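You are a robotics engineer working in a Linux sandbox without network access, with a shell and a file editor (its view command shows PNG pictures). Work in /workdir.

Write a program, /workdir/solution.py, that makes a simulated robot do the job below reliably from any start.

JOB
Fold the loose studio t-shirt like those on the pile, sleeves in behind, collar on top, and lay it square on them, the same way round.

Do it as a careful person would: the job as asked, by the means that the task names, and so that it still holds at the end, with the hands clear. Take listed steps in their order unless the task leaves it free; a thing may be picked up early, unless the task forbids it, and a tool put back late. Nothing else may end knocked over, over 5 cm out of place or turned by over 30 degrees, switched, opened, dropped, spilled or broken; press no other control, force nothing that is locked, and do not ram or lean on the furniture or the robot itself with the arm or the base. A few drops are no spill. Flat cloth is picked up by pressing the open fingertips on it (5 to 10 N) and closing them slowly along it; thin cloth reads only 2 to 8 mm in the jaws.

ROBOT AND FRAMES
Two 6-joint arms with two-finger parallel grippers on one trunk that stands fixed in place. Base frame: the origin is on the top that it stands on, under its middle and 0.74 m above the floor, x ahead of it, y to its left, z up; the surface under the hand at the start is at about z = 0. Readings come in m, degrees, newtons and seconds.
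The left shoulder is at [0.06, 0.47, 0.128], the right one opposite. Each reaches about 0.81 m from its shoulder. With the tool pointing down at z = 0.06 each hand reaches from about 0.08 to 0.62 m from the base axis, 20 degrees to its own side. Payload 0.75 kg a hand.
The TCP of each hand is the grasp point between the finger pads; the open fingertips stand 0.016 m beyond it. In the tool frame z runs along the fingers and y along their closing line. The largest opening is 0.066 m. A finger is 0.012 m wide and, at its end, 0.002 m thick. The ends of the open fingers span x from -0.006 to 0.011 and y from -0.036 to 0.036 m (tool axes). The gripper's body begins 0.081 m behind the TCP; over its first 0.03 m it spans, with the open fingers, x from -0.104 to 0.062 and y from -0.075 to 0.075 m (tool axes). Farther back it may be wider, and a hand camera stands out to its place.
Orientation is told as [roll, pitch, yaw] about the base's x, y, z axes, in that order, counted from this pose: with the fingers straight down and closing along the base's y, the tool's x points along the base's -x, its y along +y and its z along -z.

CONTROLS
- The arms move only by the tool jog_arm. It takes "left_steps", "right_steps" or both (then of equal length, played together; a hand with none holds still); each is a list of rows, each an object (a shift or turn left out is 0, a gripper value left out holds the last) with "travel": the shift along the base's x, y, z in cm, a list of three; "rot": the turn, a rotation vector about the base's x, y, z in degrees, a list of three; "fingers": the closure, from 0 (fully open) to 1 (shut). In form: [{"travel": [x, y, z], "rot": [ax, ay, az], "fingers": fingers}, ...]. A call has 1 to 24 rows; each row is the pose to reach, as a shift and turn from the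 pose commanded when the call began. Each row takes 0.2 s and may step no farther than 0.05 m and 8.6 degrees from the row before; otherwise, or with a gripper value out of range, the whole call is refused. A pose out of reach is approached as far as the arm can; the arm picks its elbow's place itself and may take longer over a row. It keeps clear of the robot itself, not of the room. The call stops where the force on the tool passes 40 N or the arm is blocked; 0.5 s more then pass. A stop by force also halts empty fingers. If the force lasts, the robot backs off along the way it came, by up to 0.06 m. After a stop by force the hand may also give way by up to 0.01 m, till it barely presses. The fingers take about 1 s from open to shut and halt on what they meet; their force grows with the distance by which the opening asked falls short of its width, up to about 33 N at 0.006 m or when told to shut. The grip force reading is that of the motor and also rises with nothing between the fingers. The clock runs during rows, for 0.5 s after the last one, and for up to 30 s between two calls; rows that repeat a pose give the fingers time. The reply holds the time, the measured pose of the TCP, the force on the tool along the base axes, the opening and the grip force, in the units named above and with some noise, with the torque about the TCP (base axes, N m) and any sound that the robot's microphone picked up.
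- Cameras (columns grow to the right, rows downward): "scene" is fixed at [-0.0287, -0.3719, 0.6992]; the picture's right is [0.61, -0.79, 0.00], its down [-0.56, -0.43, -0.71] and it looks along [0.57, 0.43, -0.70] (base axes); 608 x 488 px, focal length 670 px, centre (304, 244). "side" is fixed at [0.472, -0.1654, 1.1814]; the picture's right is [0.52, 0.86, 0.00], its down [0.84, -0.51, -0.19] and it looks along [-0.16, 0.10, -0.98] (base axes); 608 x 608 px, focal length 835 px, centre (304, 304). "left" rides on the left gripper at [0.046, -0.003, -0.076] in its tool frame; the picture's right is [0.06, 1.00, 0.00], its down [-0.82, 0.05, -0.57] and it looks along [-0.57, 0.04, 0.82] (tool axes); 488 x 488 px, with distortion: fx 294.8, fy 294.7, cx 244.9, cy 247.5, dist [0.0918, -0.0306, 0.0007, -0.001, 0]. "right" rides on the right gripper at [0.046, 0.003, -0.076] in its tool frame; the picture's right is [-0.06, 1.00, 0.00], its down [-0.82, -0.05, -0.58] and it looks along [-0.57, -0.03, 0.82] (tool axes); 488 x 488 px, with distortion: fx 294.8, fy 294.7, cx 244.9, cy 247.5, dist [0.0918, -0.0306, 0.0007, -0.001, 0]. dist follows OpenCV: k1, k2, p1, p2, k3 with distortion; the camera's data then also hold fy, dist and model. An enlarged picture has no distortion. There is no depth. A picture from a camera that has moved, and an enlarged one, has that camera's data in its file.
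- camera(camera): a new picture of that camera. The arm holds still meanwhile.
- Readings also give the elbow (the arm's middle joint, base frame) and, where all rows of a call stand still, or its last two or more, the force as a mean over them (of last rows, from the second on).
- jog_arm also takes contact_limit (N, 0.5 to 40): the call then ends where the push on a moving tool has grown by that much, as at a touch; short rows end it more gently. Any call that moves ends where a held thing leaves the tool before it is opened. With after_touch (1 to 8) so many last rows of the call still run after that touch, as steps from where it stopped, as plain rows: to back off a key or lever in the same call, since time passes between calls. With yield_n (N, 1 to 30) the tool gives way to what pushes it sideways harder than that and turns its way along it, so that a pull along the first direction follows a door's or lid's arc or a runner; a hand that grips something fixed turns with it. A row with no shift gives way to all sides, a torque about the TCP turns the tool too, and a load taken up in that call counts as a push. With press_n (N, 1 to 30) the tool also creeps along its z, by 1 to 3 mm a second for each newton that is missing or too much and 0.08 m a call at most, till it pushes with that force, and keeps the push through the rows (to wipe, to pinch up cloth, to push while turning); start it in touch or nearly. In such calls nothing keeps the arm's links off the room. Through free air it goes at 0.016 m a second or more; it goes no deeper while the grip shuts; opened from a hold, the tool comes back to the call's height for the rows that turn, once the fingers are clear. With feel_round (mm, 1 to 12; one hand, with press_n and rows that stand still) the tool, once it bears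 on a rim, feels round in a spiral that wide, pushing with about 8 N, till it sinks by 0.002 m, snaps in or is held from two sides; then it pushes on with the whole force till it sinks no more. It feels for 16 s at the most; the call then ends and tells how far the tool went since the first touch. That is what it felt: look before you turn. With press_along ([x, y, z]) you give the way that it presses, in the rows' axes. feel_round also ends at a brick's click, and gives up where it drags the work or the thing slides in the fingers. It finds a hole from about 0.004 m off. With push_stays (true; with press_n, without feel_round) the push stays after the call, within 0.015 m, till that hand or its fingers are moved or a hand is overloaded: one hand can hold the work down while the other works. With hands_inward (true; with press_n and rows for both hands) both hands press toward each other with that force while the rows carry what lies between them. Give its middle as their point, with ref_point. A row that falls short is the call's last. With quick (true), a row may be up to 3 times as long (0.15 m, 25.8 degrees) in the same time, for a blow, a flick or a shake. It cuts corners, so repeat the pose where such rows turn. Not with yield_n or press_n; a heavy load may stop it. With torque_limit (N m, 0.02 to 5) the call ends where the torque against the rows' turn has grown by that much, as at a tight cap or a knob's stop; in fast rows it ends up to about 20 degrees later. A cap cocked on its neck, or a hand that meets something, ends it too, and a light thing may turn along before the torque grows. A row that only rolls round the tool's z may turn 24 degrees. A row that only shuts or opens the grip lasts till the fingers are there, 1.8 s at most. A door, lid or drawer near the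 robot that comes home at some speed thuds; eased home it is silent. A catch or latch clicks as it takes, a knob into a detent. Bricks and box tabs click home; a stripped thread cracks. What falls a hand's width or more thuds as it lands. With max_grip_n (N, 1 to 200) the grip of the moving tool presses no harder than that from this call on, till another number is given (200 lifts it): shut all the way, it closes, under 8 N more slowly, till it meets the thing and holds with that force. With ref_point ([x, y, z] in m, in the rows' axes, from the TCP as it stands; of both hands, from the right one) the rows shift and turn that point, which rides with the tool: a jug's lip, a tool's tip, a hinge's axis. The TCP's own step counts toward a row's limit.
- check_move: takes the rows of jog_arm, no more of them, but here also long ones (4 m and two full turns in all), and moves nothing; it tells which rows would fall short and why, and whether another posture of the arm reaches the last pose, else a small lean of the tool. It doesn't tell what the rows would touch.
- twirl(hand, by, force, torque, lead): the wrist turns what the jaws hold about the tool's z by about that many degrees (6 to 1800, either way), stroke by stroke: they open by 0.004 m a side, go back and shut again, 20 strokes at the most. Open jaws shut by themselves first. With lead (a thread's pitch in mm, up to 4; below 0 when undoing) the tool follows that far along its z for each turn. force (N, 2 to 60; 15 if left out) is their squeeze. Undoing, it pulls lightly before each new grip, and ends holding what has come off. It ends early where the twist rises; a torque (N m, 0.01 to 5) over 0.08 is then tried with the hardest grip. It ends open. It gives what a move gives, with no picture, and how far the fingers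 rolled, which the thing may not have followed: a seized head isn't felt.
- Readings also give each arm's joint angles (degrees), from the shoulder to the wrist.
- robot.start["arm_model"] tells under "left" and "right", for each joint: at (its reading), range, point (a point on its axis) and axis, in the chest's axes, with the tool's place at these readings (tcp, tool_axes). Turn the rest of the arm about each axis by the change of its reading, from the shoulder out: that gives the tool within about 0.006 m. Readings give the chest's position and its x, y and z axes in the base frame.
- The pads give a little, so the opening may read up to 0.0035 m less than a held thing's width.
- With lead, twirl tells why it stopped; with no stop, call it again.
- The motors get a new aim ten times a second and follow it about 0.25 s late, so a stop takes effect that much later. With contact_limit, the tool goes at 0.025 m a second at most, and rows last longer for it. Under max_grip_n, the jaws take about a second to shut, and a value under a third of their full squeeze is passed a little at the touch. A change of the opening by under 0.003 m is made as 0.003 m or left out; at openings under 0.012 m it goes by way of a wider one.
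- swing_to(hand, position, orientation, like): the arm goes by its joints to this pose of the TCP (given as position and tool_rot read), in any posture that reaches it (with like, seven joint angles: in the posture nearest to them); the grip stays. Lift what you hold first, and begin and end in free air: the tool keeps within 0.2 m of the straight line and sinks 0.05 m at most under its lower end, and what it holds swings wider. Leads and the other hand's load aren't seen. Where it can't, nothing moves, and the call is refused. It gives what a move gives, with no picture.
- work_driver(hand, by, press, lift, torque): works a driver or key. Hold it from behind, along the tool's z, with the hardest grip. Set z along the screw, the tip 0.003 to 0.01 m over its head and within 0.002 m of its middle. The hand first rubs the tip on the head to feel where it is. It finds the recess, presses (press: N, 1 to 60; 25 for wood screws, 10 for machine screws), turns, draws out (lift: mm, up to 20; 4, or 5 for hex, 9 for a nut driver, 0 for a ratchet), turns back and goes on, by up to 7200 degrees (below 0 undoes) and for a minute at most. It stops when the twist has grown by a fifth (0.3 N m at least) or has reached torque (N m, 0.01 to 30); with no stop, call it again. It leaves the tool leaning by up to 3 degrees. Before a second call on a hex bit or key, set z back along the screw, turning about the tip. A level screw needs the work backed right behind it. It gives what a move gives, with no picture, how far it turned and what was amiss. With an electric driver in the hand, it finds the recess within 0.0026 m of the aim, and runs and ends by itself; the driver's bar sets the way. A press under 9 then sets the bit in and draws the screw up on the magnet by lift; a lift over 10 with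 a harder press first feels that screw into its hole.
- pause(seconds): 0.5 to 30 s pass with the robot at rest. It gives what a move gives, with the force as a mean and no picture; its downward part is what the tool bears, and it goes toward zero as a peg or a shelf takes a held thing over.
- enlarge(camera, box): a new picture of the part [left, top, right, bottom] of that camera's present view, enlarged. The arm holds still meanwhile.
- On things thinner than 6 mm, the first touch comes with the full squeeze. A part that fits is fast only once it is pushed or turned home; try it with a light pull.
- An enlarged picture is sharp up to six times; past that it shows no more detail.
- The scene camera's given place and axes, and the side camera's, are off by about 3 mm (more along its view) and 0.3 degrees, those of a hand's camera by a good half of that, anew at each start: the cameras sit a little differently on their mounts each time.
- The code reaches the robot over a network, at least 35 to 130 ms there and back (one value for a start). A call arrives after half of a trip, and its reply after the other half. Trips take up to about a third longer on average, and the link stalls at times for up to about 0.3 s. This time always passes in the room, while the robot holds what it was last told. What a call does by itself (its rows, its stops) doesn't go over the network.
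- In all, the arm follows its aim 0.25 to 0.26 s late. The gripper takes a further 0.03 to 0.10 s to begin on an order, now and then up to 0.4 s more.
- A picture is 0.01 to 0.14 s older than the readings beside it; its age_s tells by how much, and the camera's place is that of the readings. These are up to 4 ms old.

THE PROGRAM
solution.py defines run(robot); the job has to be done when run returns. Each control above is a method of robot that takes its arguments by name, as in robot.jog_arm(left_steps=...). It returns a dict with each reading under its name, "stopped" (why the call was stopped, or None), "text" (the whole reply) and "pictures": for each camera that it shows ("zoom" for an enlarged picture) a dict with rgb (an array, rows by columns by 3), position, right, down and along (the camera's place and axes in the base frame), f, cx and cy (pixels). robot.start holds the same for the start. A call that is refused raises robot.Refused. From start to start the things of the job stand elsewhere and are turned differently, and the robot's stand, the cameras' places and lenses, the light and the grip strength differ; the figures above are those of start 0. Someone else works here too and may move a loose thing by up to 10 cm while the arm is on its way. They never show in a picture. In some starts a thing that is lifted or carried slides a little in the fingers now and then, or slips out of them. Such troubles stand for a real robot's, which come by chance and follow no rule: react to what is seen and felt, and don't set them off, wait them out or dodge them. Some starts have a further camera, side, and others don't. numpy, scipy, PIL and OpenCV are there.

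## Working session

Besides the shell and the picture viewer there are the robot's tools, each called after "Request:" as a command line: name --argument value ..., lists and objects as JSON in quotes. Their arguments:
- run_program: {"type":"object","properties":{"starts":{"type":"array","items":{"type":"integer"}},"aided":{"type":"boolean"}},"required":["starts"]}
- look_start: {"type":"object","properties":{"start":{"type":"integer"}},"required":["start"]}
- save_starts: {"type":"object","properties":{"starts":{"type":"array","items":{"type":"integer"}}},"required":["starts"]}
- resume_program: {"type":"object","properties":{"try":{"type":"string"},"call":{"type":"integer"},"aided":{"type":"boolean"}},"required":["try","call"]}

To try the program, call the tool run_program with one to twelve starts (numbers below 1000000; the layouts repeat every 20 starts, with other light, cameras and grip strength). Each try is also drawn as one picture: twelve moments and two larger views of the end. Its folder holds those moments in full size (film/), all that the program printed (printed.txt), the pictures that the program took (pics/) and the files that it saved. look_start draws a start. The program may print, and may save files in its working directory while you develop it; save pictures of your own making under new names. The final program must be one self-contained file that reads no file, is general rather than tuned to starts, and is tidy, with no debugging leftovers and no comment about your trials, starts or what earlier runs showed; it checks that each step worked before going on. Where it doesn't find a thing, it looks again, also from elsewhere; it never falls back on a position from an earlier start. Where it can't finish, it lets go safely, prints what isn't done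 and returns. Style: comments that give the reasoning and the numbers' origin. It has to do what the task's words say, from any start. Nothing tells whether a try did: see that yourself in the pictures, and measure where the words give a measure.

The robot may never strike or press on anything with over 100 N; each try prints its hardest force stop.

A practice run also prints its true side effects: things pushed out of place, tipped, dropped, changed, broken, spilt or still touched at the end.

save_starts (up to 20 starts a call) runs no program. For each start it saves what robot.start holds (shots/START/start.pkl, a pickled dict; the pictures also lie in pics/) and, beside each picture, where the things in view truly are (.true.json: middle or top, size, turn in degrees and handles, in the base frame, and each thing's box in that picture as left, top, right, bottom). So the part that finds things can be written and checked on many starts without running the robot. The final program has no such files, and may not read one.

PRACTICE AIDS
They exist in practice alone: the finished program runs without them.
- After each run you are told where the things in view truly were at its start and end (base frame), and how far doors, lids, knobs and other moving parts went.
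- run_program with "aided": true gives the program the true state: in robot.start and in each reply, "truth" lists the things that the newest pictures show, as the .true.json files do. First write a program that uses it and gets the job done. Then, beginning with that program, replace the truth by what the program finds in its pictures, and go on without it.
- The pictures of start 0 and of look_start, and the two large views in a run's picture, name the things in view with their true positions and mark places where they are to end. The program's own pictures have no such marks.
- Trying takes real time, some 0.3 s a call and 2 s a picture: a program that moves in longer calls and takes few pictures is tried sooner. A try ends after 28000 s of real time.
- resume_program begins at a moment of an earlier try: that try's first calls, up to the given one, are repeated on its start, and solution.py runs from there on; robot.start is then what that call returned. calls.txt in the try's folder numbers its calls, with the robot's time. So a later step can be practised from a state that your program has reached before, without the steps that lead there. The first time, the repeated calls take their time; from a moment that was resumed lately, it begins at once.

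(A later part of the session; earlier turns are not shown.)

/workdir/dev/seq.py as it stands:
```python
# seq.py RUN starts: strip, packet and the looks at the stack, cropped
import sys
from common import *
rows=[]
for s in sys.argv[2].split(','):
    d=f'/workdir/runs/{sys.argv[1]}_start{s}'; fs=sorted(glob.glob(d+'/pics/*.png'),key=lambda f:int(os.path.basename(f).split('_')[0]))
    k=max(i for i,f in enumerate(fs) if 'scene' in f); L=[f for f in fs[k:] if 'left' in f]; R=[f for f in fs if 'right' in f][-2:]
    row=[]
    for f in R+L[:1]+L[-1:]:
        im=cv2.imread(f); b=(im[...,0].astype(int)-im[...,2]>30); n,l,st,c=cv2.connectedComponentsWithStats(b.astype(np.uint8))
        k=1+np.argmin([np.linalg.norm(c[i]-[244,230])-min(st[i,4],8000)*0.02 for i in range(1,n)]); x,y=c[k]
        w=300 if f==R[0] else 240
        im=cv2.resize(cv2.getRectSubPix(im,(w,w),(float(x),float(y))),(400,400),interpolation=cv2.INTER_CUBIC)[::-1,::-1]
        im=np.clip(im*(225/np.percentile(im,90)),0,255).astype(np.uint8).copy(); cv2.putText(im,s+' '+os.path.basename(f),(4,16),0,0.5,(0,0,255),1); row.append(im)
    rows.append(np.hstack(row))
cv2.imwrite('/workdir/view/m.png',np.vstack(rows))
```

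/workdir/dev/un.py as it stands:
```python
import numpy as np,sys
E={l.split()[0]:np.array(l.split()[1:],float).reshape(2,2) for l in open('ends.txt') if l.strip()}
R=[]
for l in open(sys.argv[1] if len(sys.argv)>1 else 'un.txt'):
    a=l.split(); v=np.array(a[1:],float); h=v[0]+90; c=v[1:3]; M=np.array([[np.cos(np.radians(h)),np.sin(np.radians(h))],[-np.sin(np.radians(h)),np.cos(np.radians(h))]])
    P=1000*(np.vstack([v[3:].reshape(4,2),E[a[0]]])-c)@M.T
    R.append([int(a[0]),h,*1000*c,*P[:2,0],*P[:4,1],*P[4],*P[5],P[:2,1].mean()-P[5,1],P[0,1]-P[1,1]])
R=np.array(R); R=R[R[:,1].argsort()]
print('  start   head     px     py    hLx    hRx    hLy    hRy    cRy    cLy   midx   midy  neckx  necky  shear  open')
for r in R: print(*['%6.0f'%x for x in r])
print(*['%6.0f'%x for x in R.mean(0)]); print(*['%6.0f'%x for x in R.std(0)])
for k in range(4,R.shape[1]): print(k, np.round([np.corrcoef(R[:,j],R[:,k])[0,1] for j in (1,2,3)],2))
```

View /workdir/view/m.png

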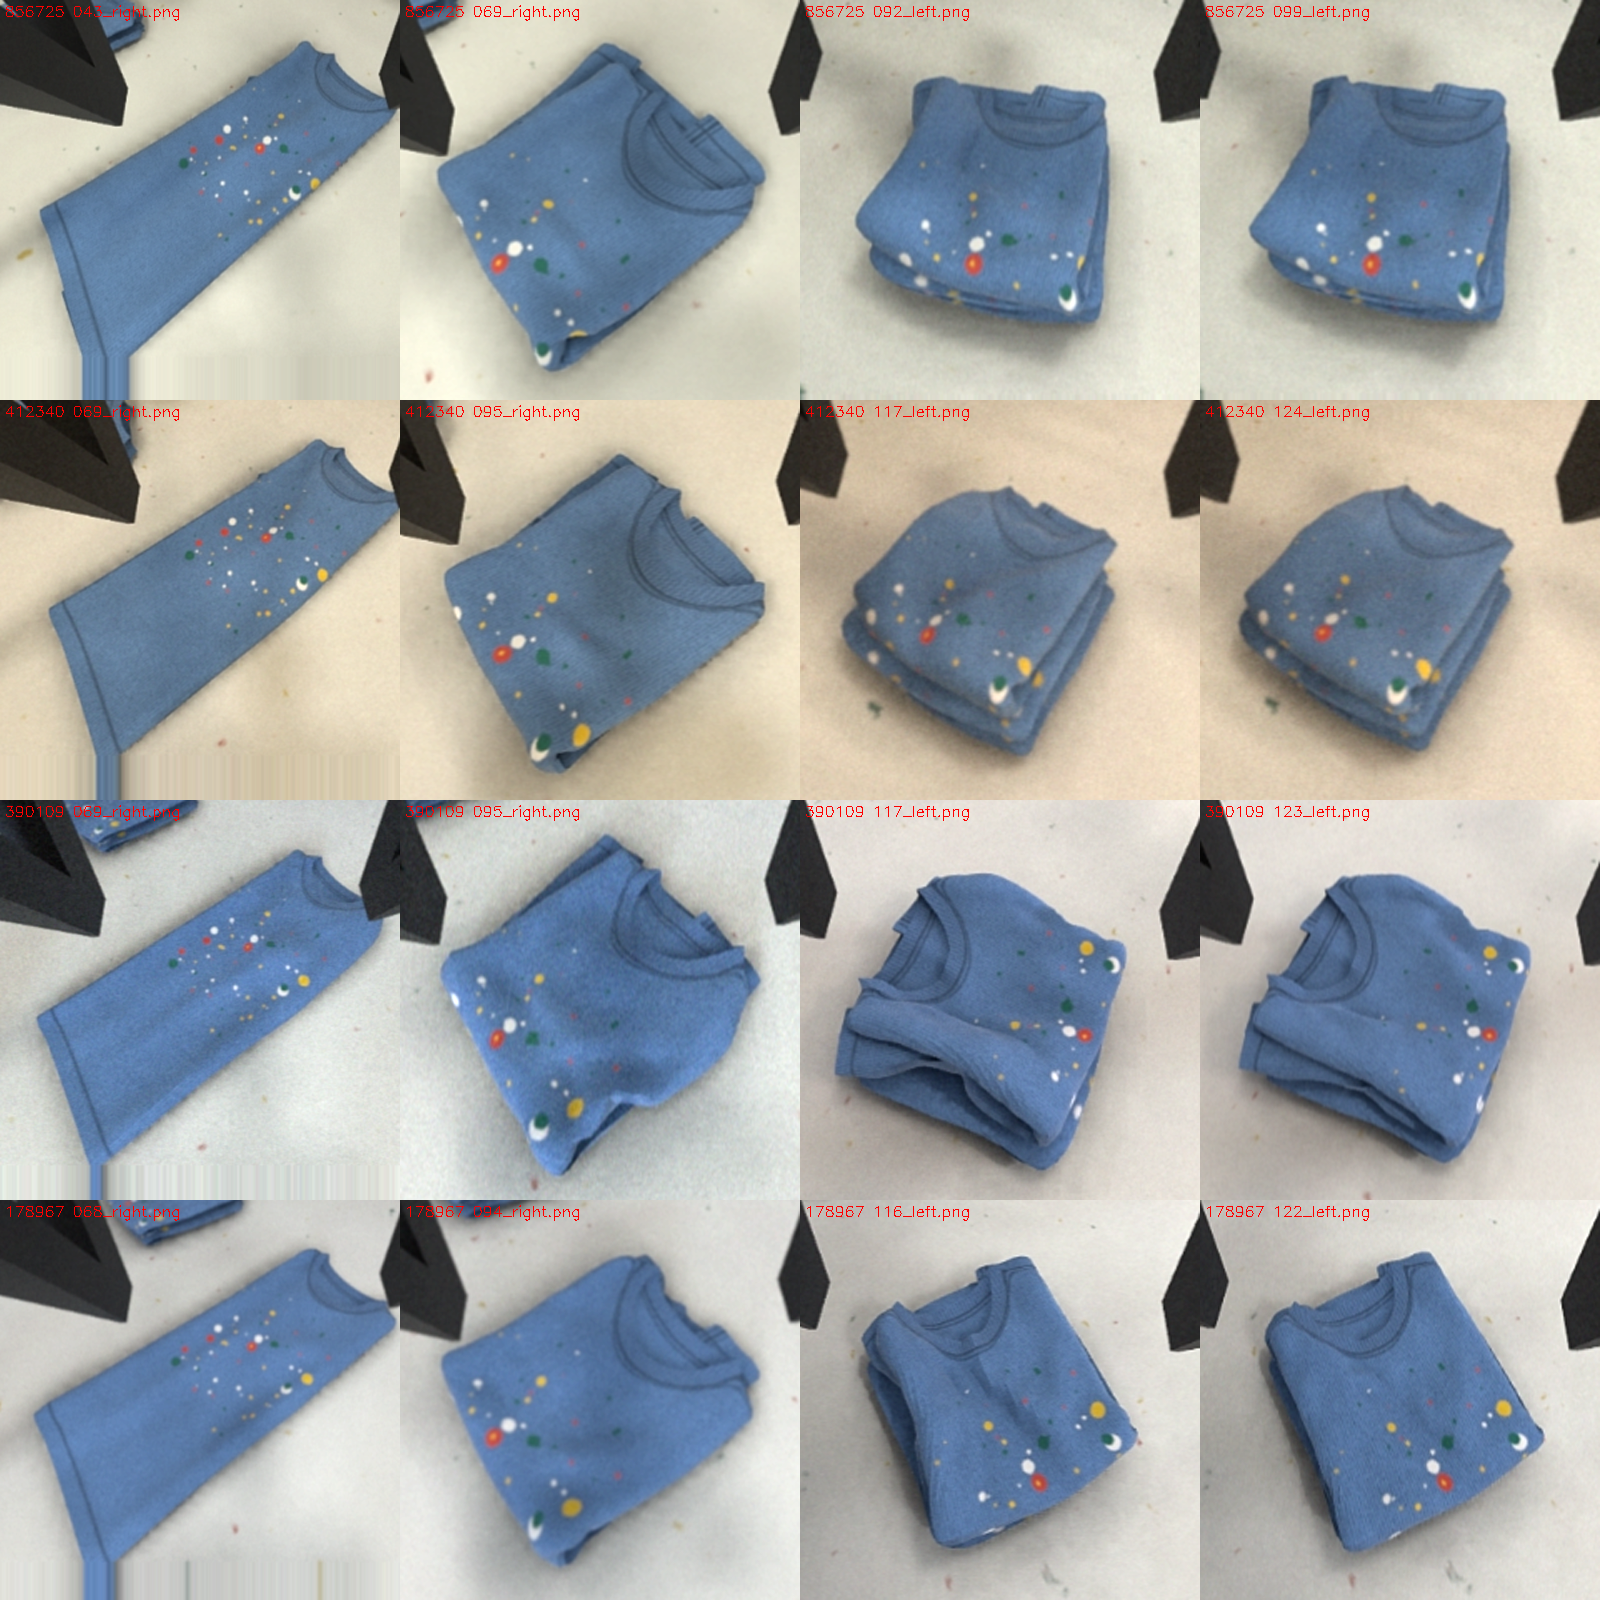

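Request:
run_program --starts '[731514,842637,953758,164865,275989,386000,497122,508247,619370,720493,831515,942638]'

```text
start 731514: the program ran to its end; ended at 130 s after 84 calls; force stops 0; side effects: none; picture: runs/084_start731514/film.png
truly, at the start (base frame, m): blue studio t-shirt middle [0.392, -0.082, 0.002], its own corners (two of the hem, then the upper outer ends) [[0.174, 0.05, 0.002], [0.201, -0.25, 0.002], [0.513, -0.302, 0.003], [0.471, 0.157, 0.003]], the middle of its top edge [0.571, -0.065, 0.002], 100% lying open; folded blue t-shirt middle [0.196, 0.229, 0.03], turned -86.0 degrees; folded blue t-shirt middle [0.203, 0.223, 0.01], turned -89.0 degrees
truly, at the end (base frame, m): blue studio t-shirt middle [0.182, 0.231, 0.053], its own corners (two of the hem, then the upper outer ends) [[0.284, 0.264, 0.045], [0.295, 0.206, 0.052], [0.173, 0.307, 0.052], [0.221, 0.189, 0.056]], the middle of its top edge [0.268, 0.237, 0.06], 27% lying open; folded blue t-shirt middle [0.196, 0.229, 0.03], turned -86.0 degrees; folded blue t-shirt middle [0.203, 0.223, 0.01], turned -89.0 degrees

start 842637: the program ran to its end; ended at 125 s after 84 calls; force stops 0; side effects: none; picture: runs/084_start842637/film.png
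truly, at the start (base frame, m): blue studio t-shirt middle [0.423, -0.089, 0.002], its own corners (two of the hem, then the upper outer ends) [[0.201, 0.035, 0.002], [0.237, -0.263, 0.002], [0.551, -0.306, 0.003], [0.495, 0.151, 0.003]], the middle of its top edge [0.602, -0.068, 0.002], 100% lying open; folded blue t-shirt middle [0.307, 0.305, 0.03], turned -94.0 degrees; folded blue t-shirt middle [0.312, 0.298, 0.01], turned -96.0 degrees
truly, at the end (base frame, m): blue studio t-shirt middle [0.3, 0.313, 0.053], its own corners (two of the hem, then the upper outer ends) [[0.409, 0.342, 0.062], [0.407, 0.281, 0.051], [0.307, 0.375, 0.056], [0.328, 0.26, 0.055]], the middle of its top edge [0.387, 0.302, 0.049], 26% lying open; folded blue t-shirt middle [0.307, 0.305, 0.03], turned -94.0 degrees; folded blue t-shirt middle [0.312, 0.298, 0.01], turned -96.0 degrees

start 953758: the program ran to its end; ended at 159 s after 104 calls; force stops 0; side effects: none; picture: runs/084_start953758/film.png
truly, at the start (base frame, m): blue studio t-shirt middle [0.457, -0.147, 0.002], its own corners (two of the hem, then the upper outer ends) [[0.243, -0.009, 0.002], [0.262, -0.31, 0.002], [0.572, -0.37, 0.003], [0.543, 0.089, 0.003]], the middle of its top edge [0.637, -0.135, 0.002], 100% lying open; folded blue t-shirt middle [0.277, 0.237, 0.03], turned -95.0 degrees; folded blue t-shirt middle [0.282, 0.23, 0.01], turned -97.0 degrees
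truly, at the end (base frame, m): blue studio t-shirt middle [0.267, 0.239, 0.052], its own corners (two of the hem, then the upper outer ends) [[0.379, 0.259, 0.056], [0.37, 0.189, 0.05], [0.27, 0.305, 0.051], [0.302, 0.196, 0.058]], the middle of its top edge [0.354, 0.239, 0.053], 29% lying open; folded blue t-shirt middle [0.277, 0.237, 0.03], turned -95.0 degrees; folded blue t-shirt middle [0.282, 0.23, 0.01], turned -97.0 degrees

start 164865: the program ran to its end; ended at 130 s after 84 calls; force stops 0; side effects: none; picture: runs/084_start164865/film.png
truly, at the start (base frame, m): blue studio t-shirt middle [0.42, -0.084, 0.002], its own corners (two of the hem, then the upper outer ends) [[0.2, 0.045, 0.002], [0.232, -0.255, 0.002], [0.544, -0.302, 0.003], [0.496, 0.156, 0.003]], the middle of its top edge [0.599, -0.065, 0.002], 100% lying open; folded blue t-shirt middle [0.248, 0.261, 0.03], turned -86.0 degrees; folded blue t-shirt middle [0.255, 0.255, 0.01], turned -89.0 degrees
truly, at the end (base frame, m): blue studio t-shirt middle [0.24, 0.266, 0.053], its own corners (two of the hem, then the upper outer ends) [[0.339, 0.326, 0.056], [0.35, 0.224, 0.05], [0.24, 0.32, 0.064], [0.275, 0.216, 0.062]], the middle of its top edge [0.332, 0.263, 0.047], 27% lying open; folded blue t-shirt middle [0.248, 0.261, 0.03], turned -86.0 degrees; folded blue t-shirt middle [0.255, 0.255, 0.01], turned -89.0 degrees

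start 275989: the program ran to its end; ended at 154 s after 106 calls; force stops 0; side effects: none; picture: runs/084_start275989/film.png
truly, at the start (base frame, m): blue studio t-shirt middle [0.426, -0.149, 0.002], its own corners (two of the hem, then the upper outer ends) [[0.196, -0.039, 0.002], [0.252, -0.335, 0.002], [0.568, -0.357, 0.003], [0.482, 0.096, 0.003]], the middle of its top edge [0.603, -0.116, 0.002], 100% lying open; folded blue t-shirt middle [0.37, 0.262, 0.03], turned -85.0 degrees; folded blue t-shirt middle [0.377, 0.257, 0.01], turned -87.0 degrees
truly, at the end (base frame, m): blue studio t-shirt middle [0.364, 0.259, 0.052], its own corners (two of the hem, then the upper outer ends) [[0.466, 0.308, 0.052], [0.477, 0.221, 0.047], [0.357, 0.321, 0.05], [0.399, 0.217, 0.057]], the middle of its top edge [0.448, 0.28, 0.047], 28% lying open; folded blue t-shirt middle [0.37, 0.263, 0.03], turned -85.0 degrees; folded blue t-shirt middle [0.377, 0.257, 0.01], turned -87.0 degrees

start 386000: the program ran to its end; ended at 155 s after 106 calls; force stops 0; side effects: none; picture: runs/084_start386000/film.png
truly, at the start (base frame, m): blue studio t-shirt middle [0.431, -0.164, 0.002], its own corners (two of the hem, then the upper outer ends) [[0.192, -0.079, 0.002], [0.279, -0.367, 0.002], [0.595, -0.355, 0.003], [0.462, 0.086, 0.003]], the middle of its top edge [0.604, -0.112, 0.002], 100% lying open; folded blue t-shirt middle [0.231, 0.238, 0.03], turned -111.0 degrees; folded blue t-shirt middle [0.231, 0.229, 0.01], turned -114.0 degrees
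truly, at the end (base frame, m): blue studio t-shirt middle [0.225, 0.249, 0.055], its own corners (two of the hem, then the upper outer ends) [[0.331, 0.255, 0.054], [0.315, 0.175, 0.051], [0.255, 0.297, 0.062], [0.236, 0.192, 0.057]], the middle of its top edge [0.303, 0.201, 0.052], 25% lying open; folded blue t-shirt middle [0.231, 0.238, 0.03], turned -111.0 degrees; folded blue t-shirt middle [0.231, 0.229, 0.01], turned -114.0 degrees

start 497122: the program ran to its end; ended at 175 s after 115 calls; force stops 0; side effects: none; picture: runs/084_start497122/film.png
truly, at the start (base frame, m): blue studio t-shirt middle [0.302, -0.11, 0.002], its own corners (two of the hem, then the upper outer ends) [[0.106, 0.053, 0.002], [0.088, -0.248, 0.002], [0.388, -0.346, 0.003], [0.417, 0.113, 0.003]], the middle of its top edge [0.482, -0.121, 0.002], 100% lying open; folded blue t-shirt middle [0.308, 0.332, 0.03], turned -111.0 degrees; folded blue t-shirt middle [0.307, 0.323, 0.01], turned -113.0 degrees
truly, at the end (base frame, m): blue studio t-shirt middle [0.315, 0.288, 0.039], its own corners (two of the hem, then the upper outer ends) [[0.448, 0.256, 0.002], [0.349, 0.14, 0.01], [0.356, 0.21, 0.046], [0.364, 0.414, 0.001]], the middle of its top edge [0.399, 0.305, 0.049], 41% lying open; folded blue t-shirt middle [0.298, 0.312, 0.03], turned -112.0 degrees; folded blue t-shirt middle [0.298, 0.304, 0.01], turned -114.0 degrees
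Trying again: the pinch was too thin
Not done: the stack stands out by 10.6 cm from where the pile lay

start 508247: the program ran to its end; ended at 160 s after 106 calls; force stops 0; side effects: none; picture: runs/084_start508247/film.png
truly, at the start (base frame, m): blue studio t-shirt middle [0.412, -0.194, 0.002], its own corners (two of the hem, then the upper outer ends) [[0.19, -0.07, 0.002], [0.227, -0.369, 0.002], [0.54, -0.41, 0.003], [0.483, 0.046, 0.003]], the middle of its top edge [0.591, -0.172, 0.002], 100% lying open; folded blue t-shirt middle [0.419, 0.239, 0.03], turned -92.0 degrees; folded blue t-shirt middle [0.425, 0.232, 0.01], turned -95.0 degrees
truly, at the end (base frame, m): blue studio t-shirt middle [0.411, 0.242, 0.052], its own corners (two of the hem, then the upper outer ends) [[0.526, 0.289, 0.068], [0.523, 0.199, 0.049], [0.431, 0.28, 0.054], [0.434, 0.183, 0.054]], the middle of its top edge [0.495, 0.239, 0.047], 28% lying open; folded blue t-shirt middle [0.419, 0.239, 0.03], turned -92.0 degrees; folded blue t-shirt middle [0.425, 0.232, 0.01], turned -95.0 degrees

start 619370: the program ran to its end; ended at 161 s after 106 calls; force stops 0; side effects: none; picture: runs/084_start619370/film.png
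truly, at the start (base frame, m): blue studio t-shirt middle [0.42, -0.146, 0.002], its own corners (two of the hem, then the upper outer ends) [[0.193, -0.032, 0.002], [0.242, -0.328, 0.002], [0.557, -0.357, 0.003], [0.481, 0.097, 0.003]], the middle of its top edge [0.597, -0.116, 0.002], 100% lying open; folded blue t-shirt middle [0.24, 0.257, 0.03], turned -55.0 degrees; folded blue t-shirt middle [0.247, 0.251, 0.01], turned -58.0 degrees
truly, at the end (base frame, m): blue studio t-shirt middle [0.23, 0.262, 0.052], its own corners (two of the hem, then the upper outer ends) [[0.276, 0.381, 0.047], [0.344, 0.294, 0.049], [0.19, 0.315, 0.056], [0.283, 0.254, 0.055]], the middle of its top edge [0.294, 0.316, 0.047], 29% lying open; folded blue t-shirt middle [0.24, 0.257, 0.03], turned -55.0 degrees; folded blue t-shirt middle [0.247, 0.251, 0.01], turned -58.0 degrees

start 720493: the program ran to its end; ended at 165 s after 106 calls; force stops 0; side effects: none; picture: runs/084_start720493/film.png
truly, at the start (base frame, m): blue studio t-shirt middle [0.398, -0.153, 0.002], its own corners (two of the hem, then the upper outer ends) [[0.187, -0.01, 0.002], [0.199, -0.311, 0.002], [0.507, -0.379, 0.003], [0.49, 0.081, 0.003]], the middle of its top edge [0.578, -0.146, 0.002], 100% lying open; folded blue t-shirt middle [0.223, 0.242, 0.03], turned -113.0 degrees; folded blue t-shirt middle [0.222, 0.233, 0.01], turned -116.0 degrees
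truly, at the end (base frame, m): blue studio t-shirt middle [0.213, 0.252, 0.053], its own corners (two of the hem, then the upper outer ends) [[0.323, 0.246, 0.042], [0.297, 0.17, 0.052], [0.243, 0.294, 0.063], [0.225, 0.209, 0.055]], the middle of its top edge [0.296, 0.221, 0.062], 28% lying open; folded blue t-shirt middle [0.223, 0.242, 0.03], turned -113.0 degrees; folded blue t-shirt middle [0.222, 0.233, 0.01], turned -116.0 degrees

start 831515: the program ran to its end; ended at 138 s after 84 calls; force stops 0; side effects: none; picture: runs/084_start831515/film.png
truly, at the start (base frame, m): blue studio t-shirt middle [0.349, -0.095, 0.002], its own corners (two of the hem, then the upper outer ends) [[0.143, 0.054, 0.002], [0.145, -0.247, 0.002], [0.452, -0.324, 0.003], [0.448, 0.136, 0.003]], the middle of its top edge [0.529, -0.093, 0.002], 100% lying open; folded blue t-shirt middle [0.355, 0.353, 0.03], turned -117.0 degrees; folded blue t-shirt middle [0.352, 0.344, 0.01], turned -119.0 degrees
truly, at the end (base frame, m): blue studio t-shirt middle [0.342, 0.343, 0.052], its own corners (two of the hem, then the upper outer ends) [[0.417, 0.306, 0.042], [0.411, 0.244, 0.046], [0.364, 0.391, 0.05], [0.343, 0.297, 0.054]], the middle of its top edge [0.415, 0.299, 0.057], 28% lying open; folded blue t-shirt middle [0.355, 0.353, 0.03], turned -117.0 degrees; folded blue t-shirt middle [0.352, 0.344, 0.01], turned -119.0 degrees
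Not done: the stack stands out by 2.5 cm from where the pile lay

start 942638: the program ran to its end; ended at 157 s after 104 calls; force stops 0; side effects: none; picture: runs/084_start942638/film.png
truly, at the start (base frame, m): blue studio t-shirt middle [0.457, -0.147, 0.002], its own corners (two of the hem, then the upper outer ends) [[0.243, -0.009, 0.002], [0.262, -0.31, 0.002], [0.572, -0.37, 0.003], [0.543, 0.089, 0.003]], the middle of its top edge [0.637, -0.135, 0.002], 100% lying open; folded blue t-shirt middle [0.277, 0.237, 0.03], turned -95.0 degrees; folded blue t-shirt middle [0.282, 0.23, 0.01], turned -97.0 degrees
truly, at the end (base frame, m): blue studio t-shirt middle [0.263, 0.236, 0.053], its own corners (two of the hem, then the upper outer ends) [[0.368, 0.24, 0.056], [0.374, 0.198, 0.052], [0.28, 0.289, 0.058], [0.278, 0.178, 0.06]], the middle of its top edge [0.347, 0.226, 0.058], 26% lying open; folded blue t-shirt middle [0.277, 0.237, 0.03], turned -95.0 degrees; folded blue t-shirt middle [0.282, 0.23, 0.01], turned -97.0 degrees
```

```bash
cd /workdir/dev; cat >> ends.txt <<'E'
731514 0.182 0.231 0.268 0.237
842637 0.3 0.313 0.387 0.302
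953758 0.267 0.239 0.354 0.239
164865 0.24 0.266 0.332 0.263
275989 0.364 0.259 0.448 0.28
386000 0.225 0.249 0.303 0.201
497122 0.315 0.288 0.399 0.305
508247 0.411 0.242 0.495 0.239
619370 0.23 0.262 0.294 0.316
720493 0.213 0.252 0.296 0.221
831515 0.342 0.343 0.415 0.299
942638 0.263 0.236 0.347 0.226
E
cat > un84.txt <<'E'
731514 -86 0.196 0.229 0.284 0.264 0.295 0.206 0.173 0.307 0.221 0.189
842637 -94 0.307 0.305 0.409 0.342 0.407 0.281 0.307 0.375 0.328 0.26
953758 -95 0.277 0.237 0.379 0.259 0.37 0.189 0.27 0.305 0.302 0.196
164865 -86 0.248 0.261 0.339 0.326 0.35 0.224 0.24 0.32 0.275 0.216
275989 -85 0.37 0.263 0.466 0.308 0.477 0.221 0.357 0.321 0.399 0.217
386000 -111 0.231 0.238 0.331 0.255 0.315 0.175 0.255 0.297 0.236 0.192
508247 -92 0.419 0.239 0.526 0.289 0.523 0.199 0.431 0.28 0.434 0.183
619370 -55 0.24 0.257 0.276 0.381 0.344 0.294 0.19 0.315 0.283 0.254
720493 -113 0.223 0.242 0.323 0.246 0.297 0.17 0.243 0.294 0.225 0.209
831515 -117 0.355 0.353 0.417 0.306 0.411 0.244 0.364 0.391 0.343 0.297
942638 -95 0.277 0.237 0.368 0.24 0.374 0.198 0.28 0.289 0.278 0.178
E
python3 un.py un84.txt | head -14; OMP_NUM_THREADS=1 python3 uv.py 084 731514,842637,953758,164865,275989,386000,497122,508247,619370,720493,831515,942638; cp ../view/m.png ../view/m84.png;  ls ../runs/084_start497122/pics | tr '\n' ' '; OMP_NUM_THREADS=1 python3 seq.py 084 497122,831515
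```

```text
  start   head     px     py    hLx    hRx    hLy    hRy    cRy    cLy   midx   midy  neckx  necky  shear  open
831515    -27    355    353     77     99    -14    -72     38    -55     -7    -15     78    -21    -22     58
720493    -23    223    242     90     96     43    -37     56    -30    -13      5     75      9     -6     80
386000    -21    231    238     87    101     52    -29     64    -41    -10      8     80     -9     20     80
953758     -5    277    237    100     97     31    -40     67    -39    -10      1     77      9    -13     71
942638     -5    277    237     90    100     11    -30     52    -59    -14     -2     71     -5     -5     41
842637     -4    307    305     99    101     44    -17     70    -43     -8      7     80      3     11     61
508247     -2    419    239    105    105     54    -36     41    -55     -8      3     76      3      6     90
164865      4    248    261     95     99     58    -44     59    -47     -8      6     84     -4     11    103
731514      4    196    229     90     97     29    -30     79    -42    -14      3     72      3     -3     59
275989      5    370    263    100    103     36    -51     59    -48     -6     -3     79     10    -17     88
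619370     35    240    257    101    106     81    -29     76    -27     -5     10     78     17      8    110
634275     -4    286    260     94    101     39    -38     60    -44     -9      2     77      1     -1     76
256342     16     67     36      8      3     24     14     12     10      3      7      4     10     13     20
731514 outline back/front/left/right [-100   82   91  -84] true middle, neck [[-14, 3], [72, 3]]
842637 outline back/front/left/right [-92 104  94 -87] true middle, neck [[-8, 7], [80, 3]]
953758 outline back/front/left/right [-96  91  89 -97] true middle, neck [[-10, 1], [77, 9]]
164865 outline back/front/left/right [-94  88  91 -83] true middle, neck [[-8, 6], [84, -4]]
275989 outline back/front/left/right [-93  97  81 -88] true middle, neck [[-6, -2], [79, 11]]
386000 outline back/front/left/right [-91  93  91 -88] true middle, neck [[-10, 8], [80, -9]]
497122 outline back/front/left/right [ -98  106   91 -203] true middle, neck [[22, -39], [95, 7]]
508247 outline back/front/left/right [-96 104  82 -80] true middle, neck [[-8, 3], [76, 3]]
619370 outline back/front/left/right [-106   82  103  -86] true middle, neck [[-5, 10], [78, 17]]
720493 outline back/front/left/right [-91  93  91 -94] true middle, neck [[-13, 5], [75, 9]]
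831515 outline back/front/left/right [ -99   93   82 -113] true middle, neck [[-7, -15], [78, -21]]
942638 outline back/front/left/right [-94  90  81 -89] true middle, neck [[-14, -2], [71, -5]]
000_left.json 000_left.png 000_right.json 000_right.png 000_scene.json 000_scene.png 000_side.json 000_side.png 002_left.json 002_left.png 003_scene.json 003_scene.png 004_side.json 004_side.png 006_right.json 006_right.png 007_left.json 007_left.png 010_left.json 010_left.png 012_left.json 012_left.png 017_scene.json 017_scene.png 018_side.json 018_side.png 039_left.json 039_left.png 040_scene.json 040_scene.png 041_side.json 041_side.png 043_right.json 043_right.png 047_scene.json 047_scene.png 048_side.json 048_side.png 065_left.json 065_left.png 066_scene.json 066_scene.png 067_side.json 067_side.png 069_right.json 069_right.png 072_left.json 072_left.png 075_scene.json 075_scene.png 076_side.json 076_side.png 087_left.json 087_left.png 088_scene.json 088_scene.png 089_side.json 089_side.png 091_right.json 091_right.png 094_left.json 094_left.png 097_scene.json 097_scene.png 098_side.json 098_side.png 113_left.json 113_left.png 133_left.json 133_left.png 
```

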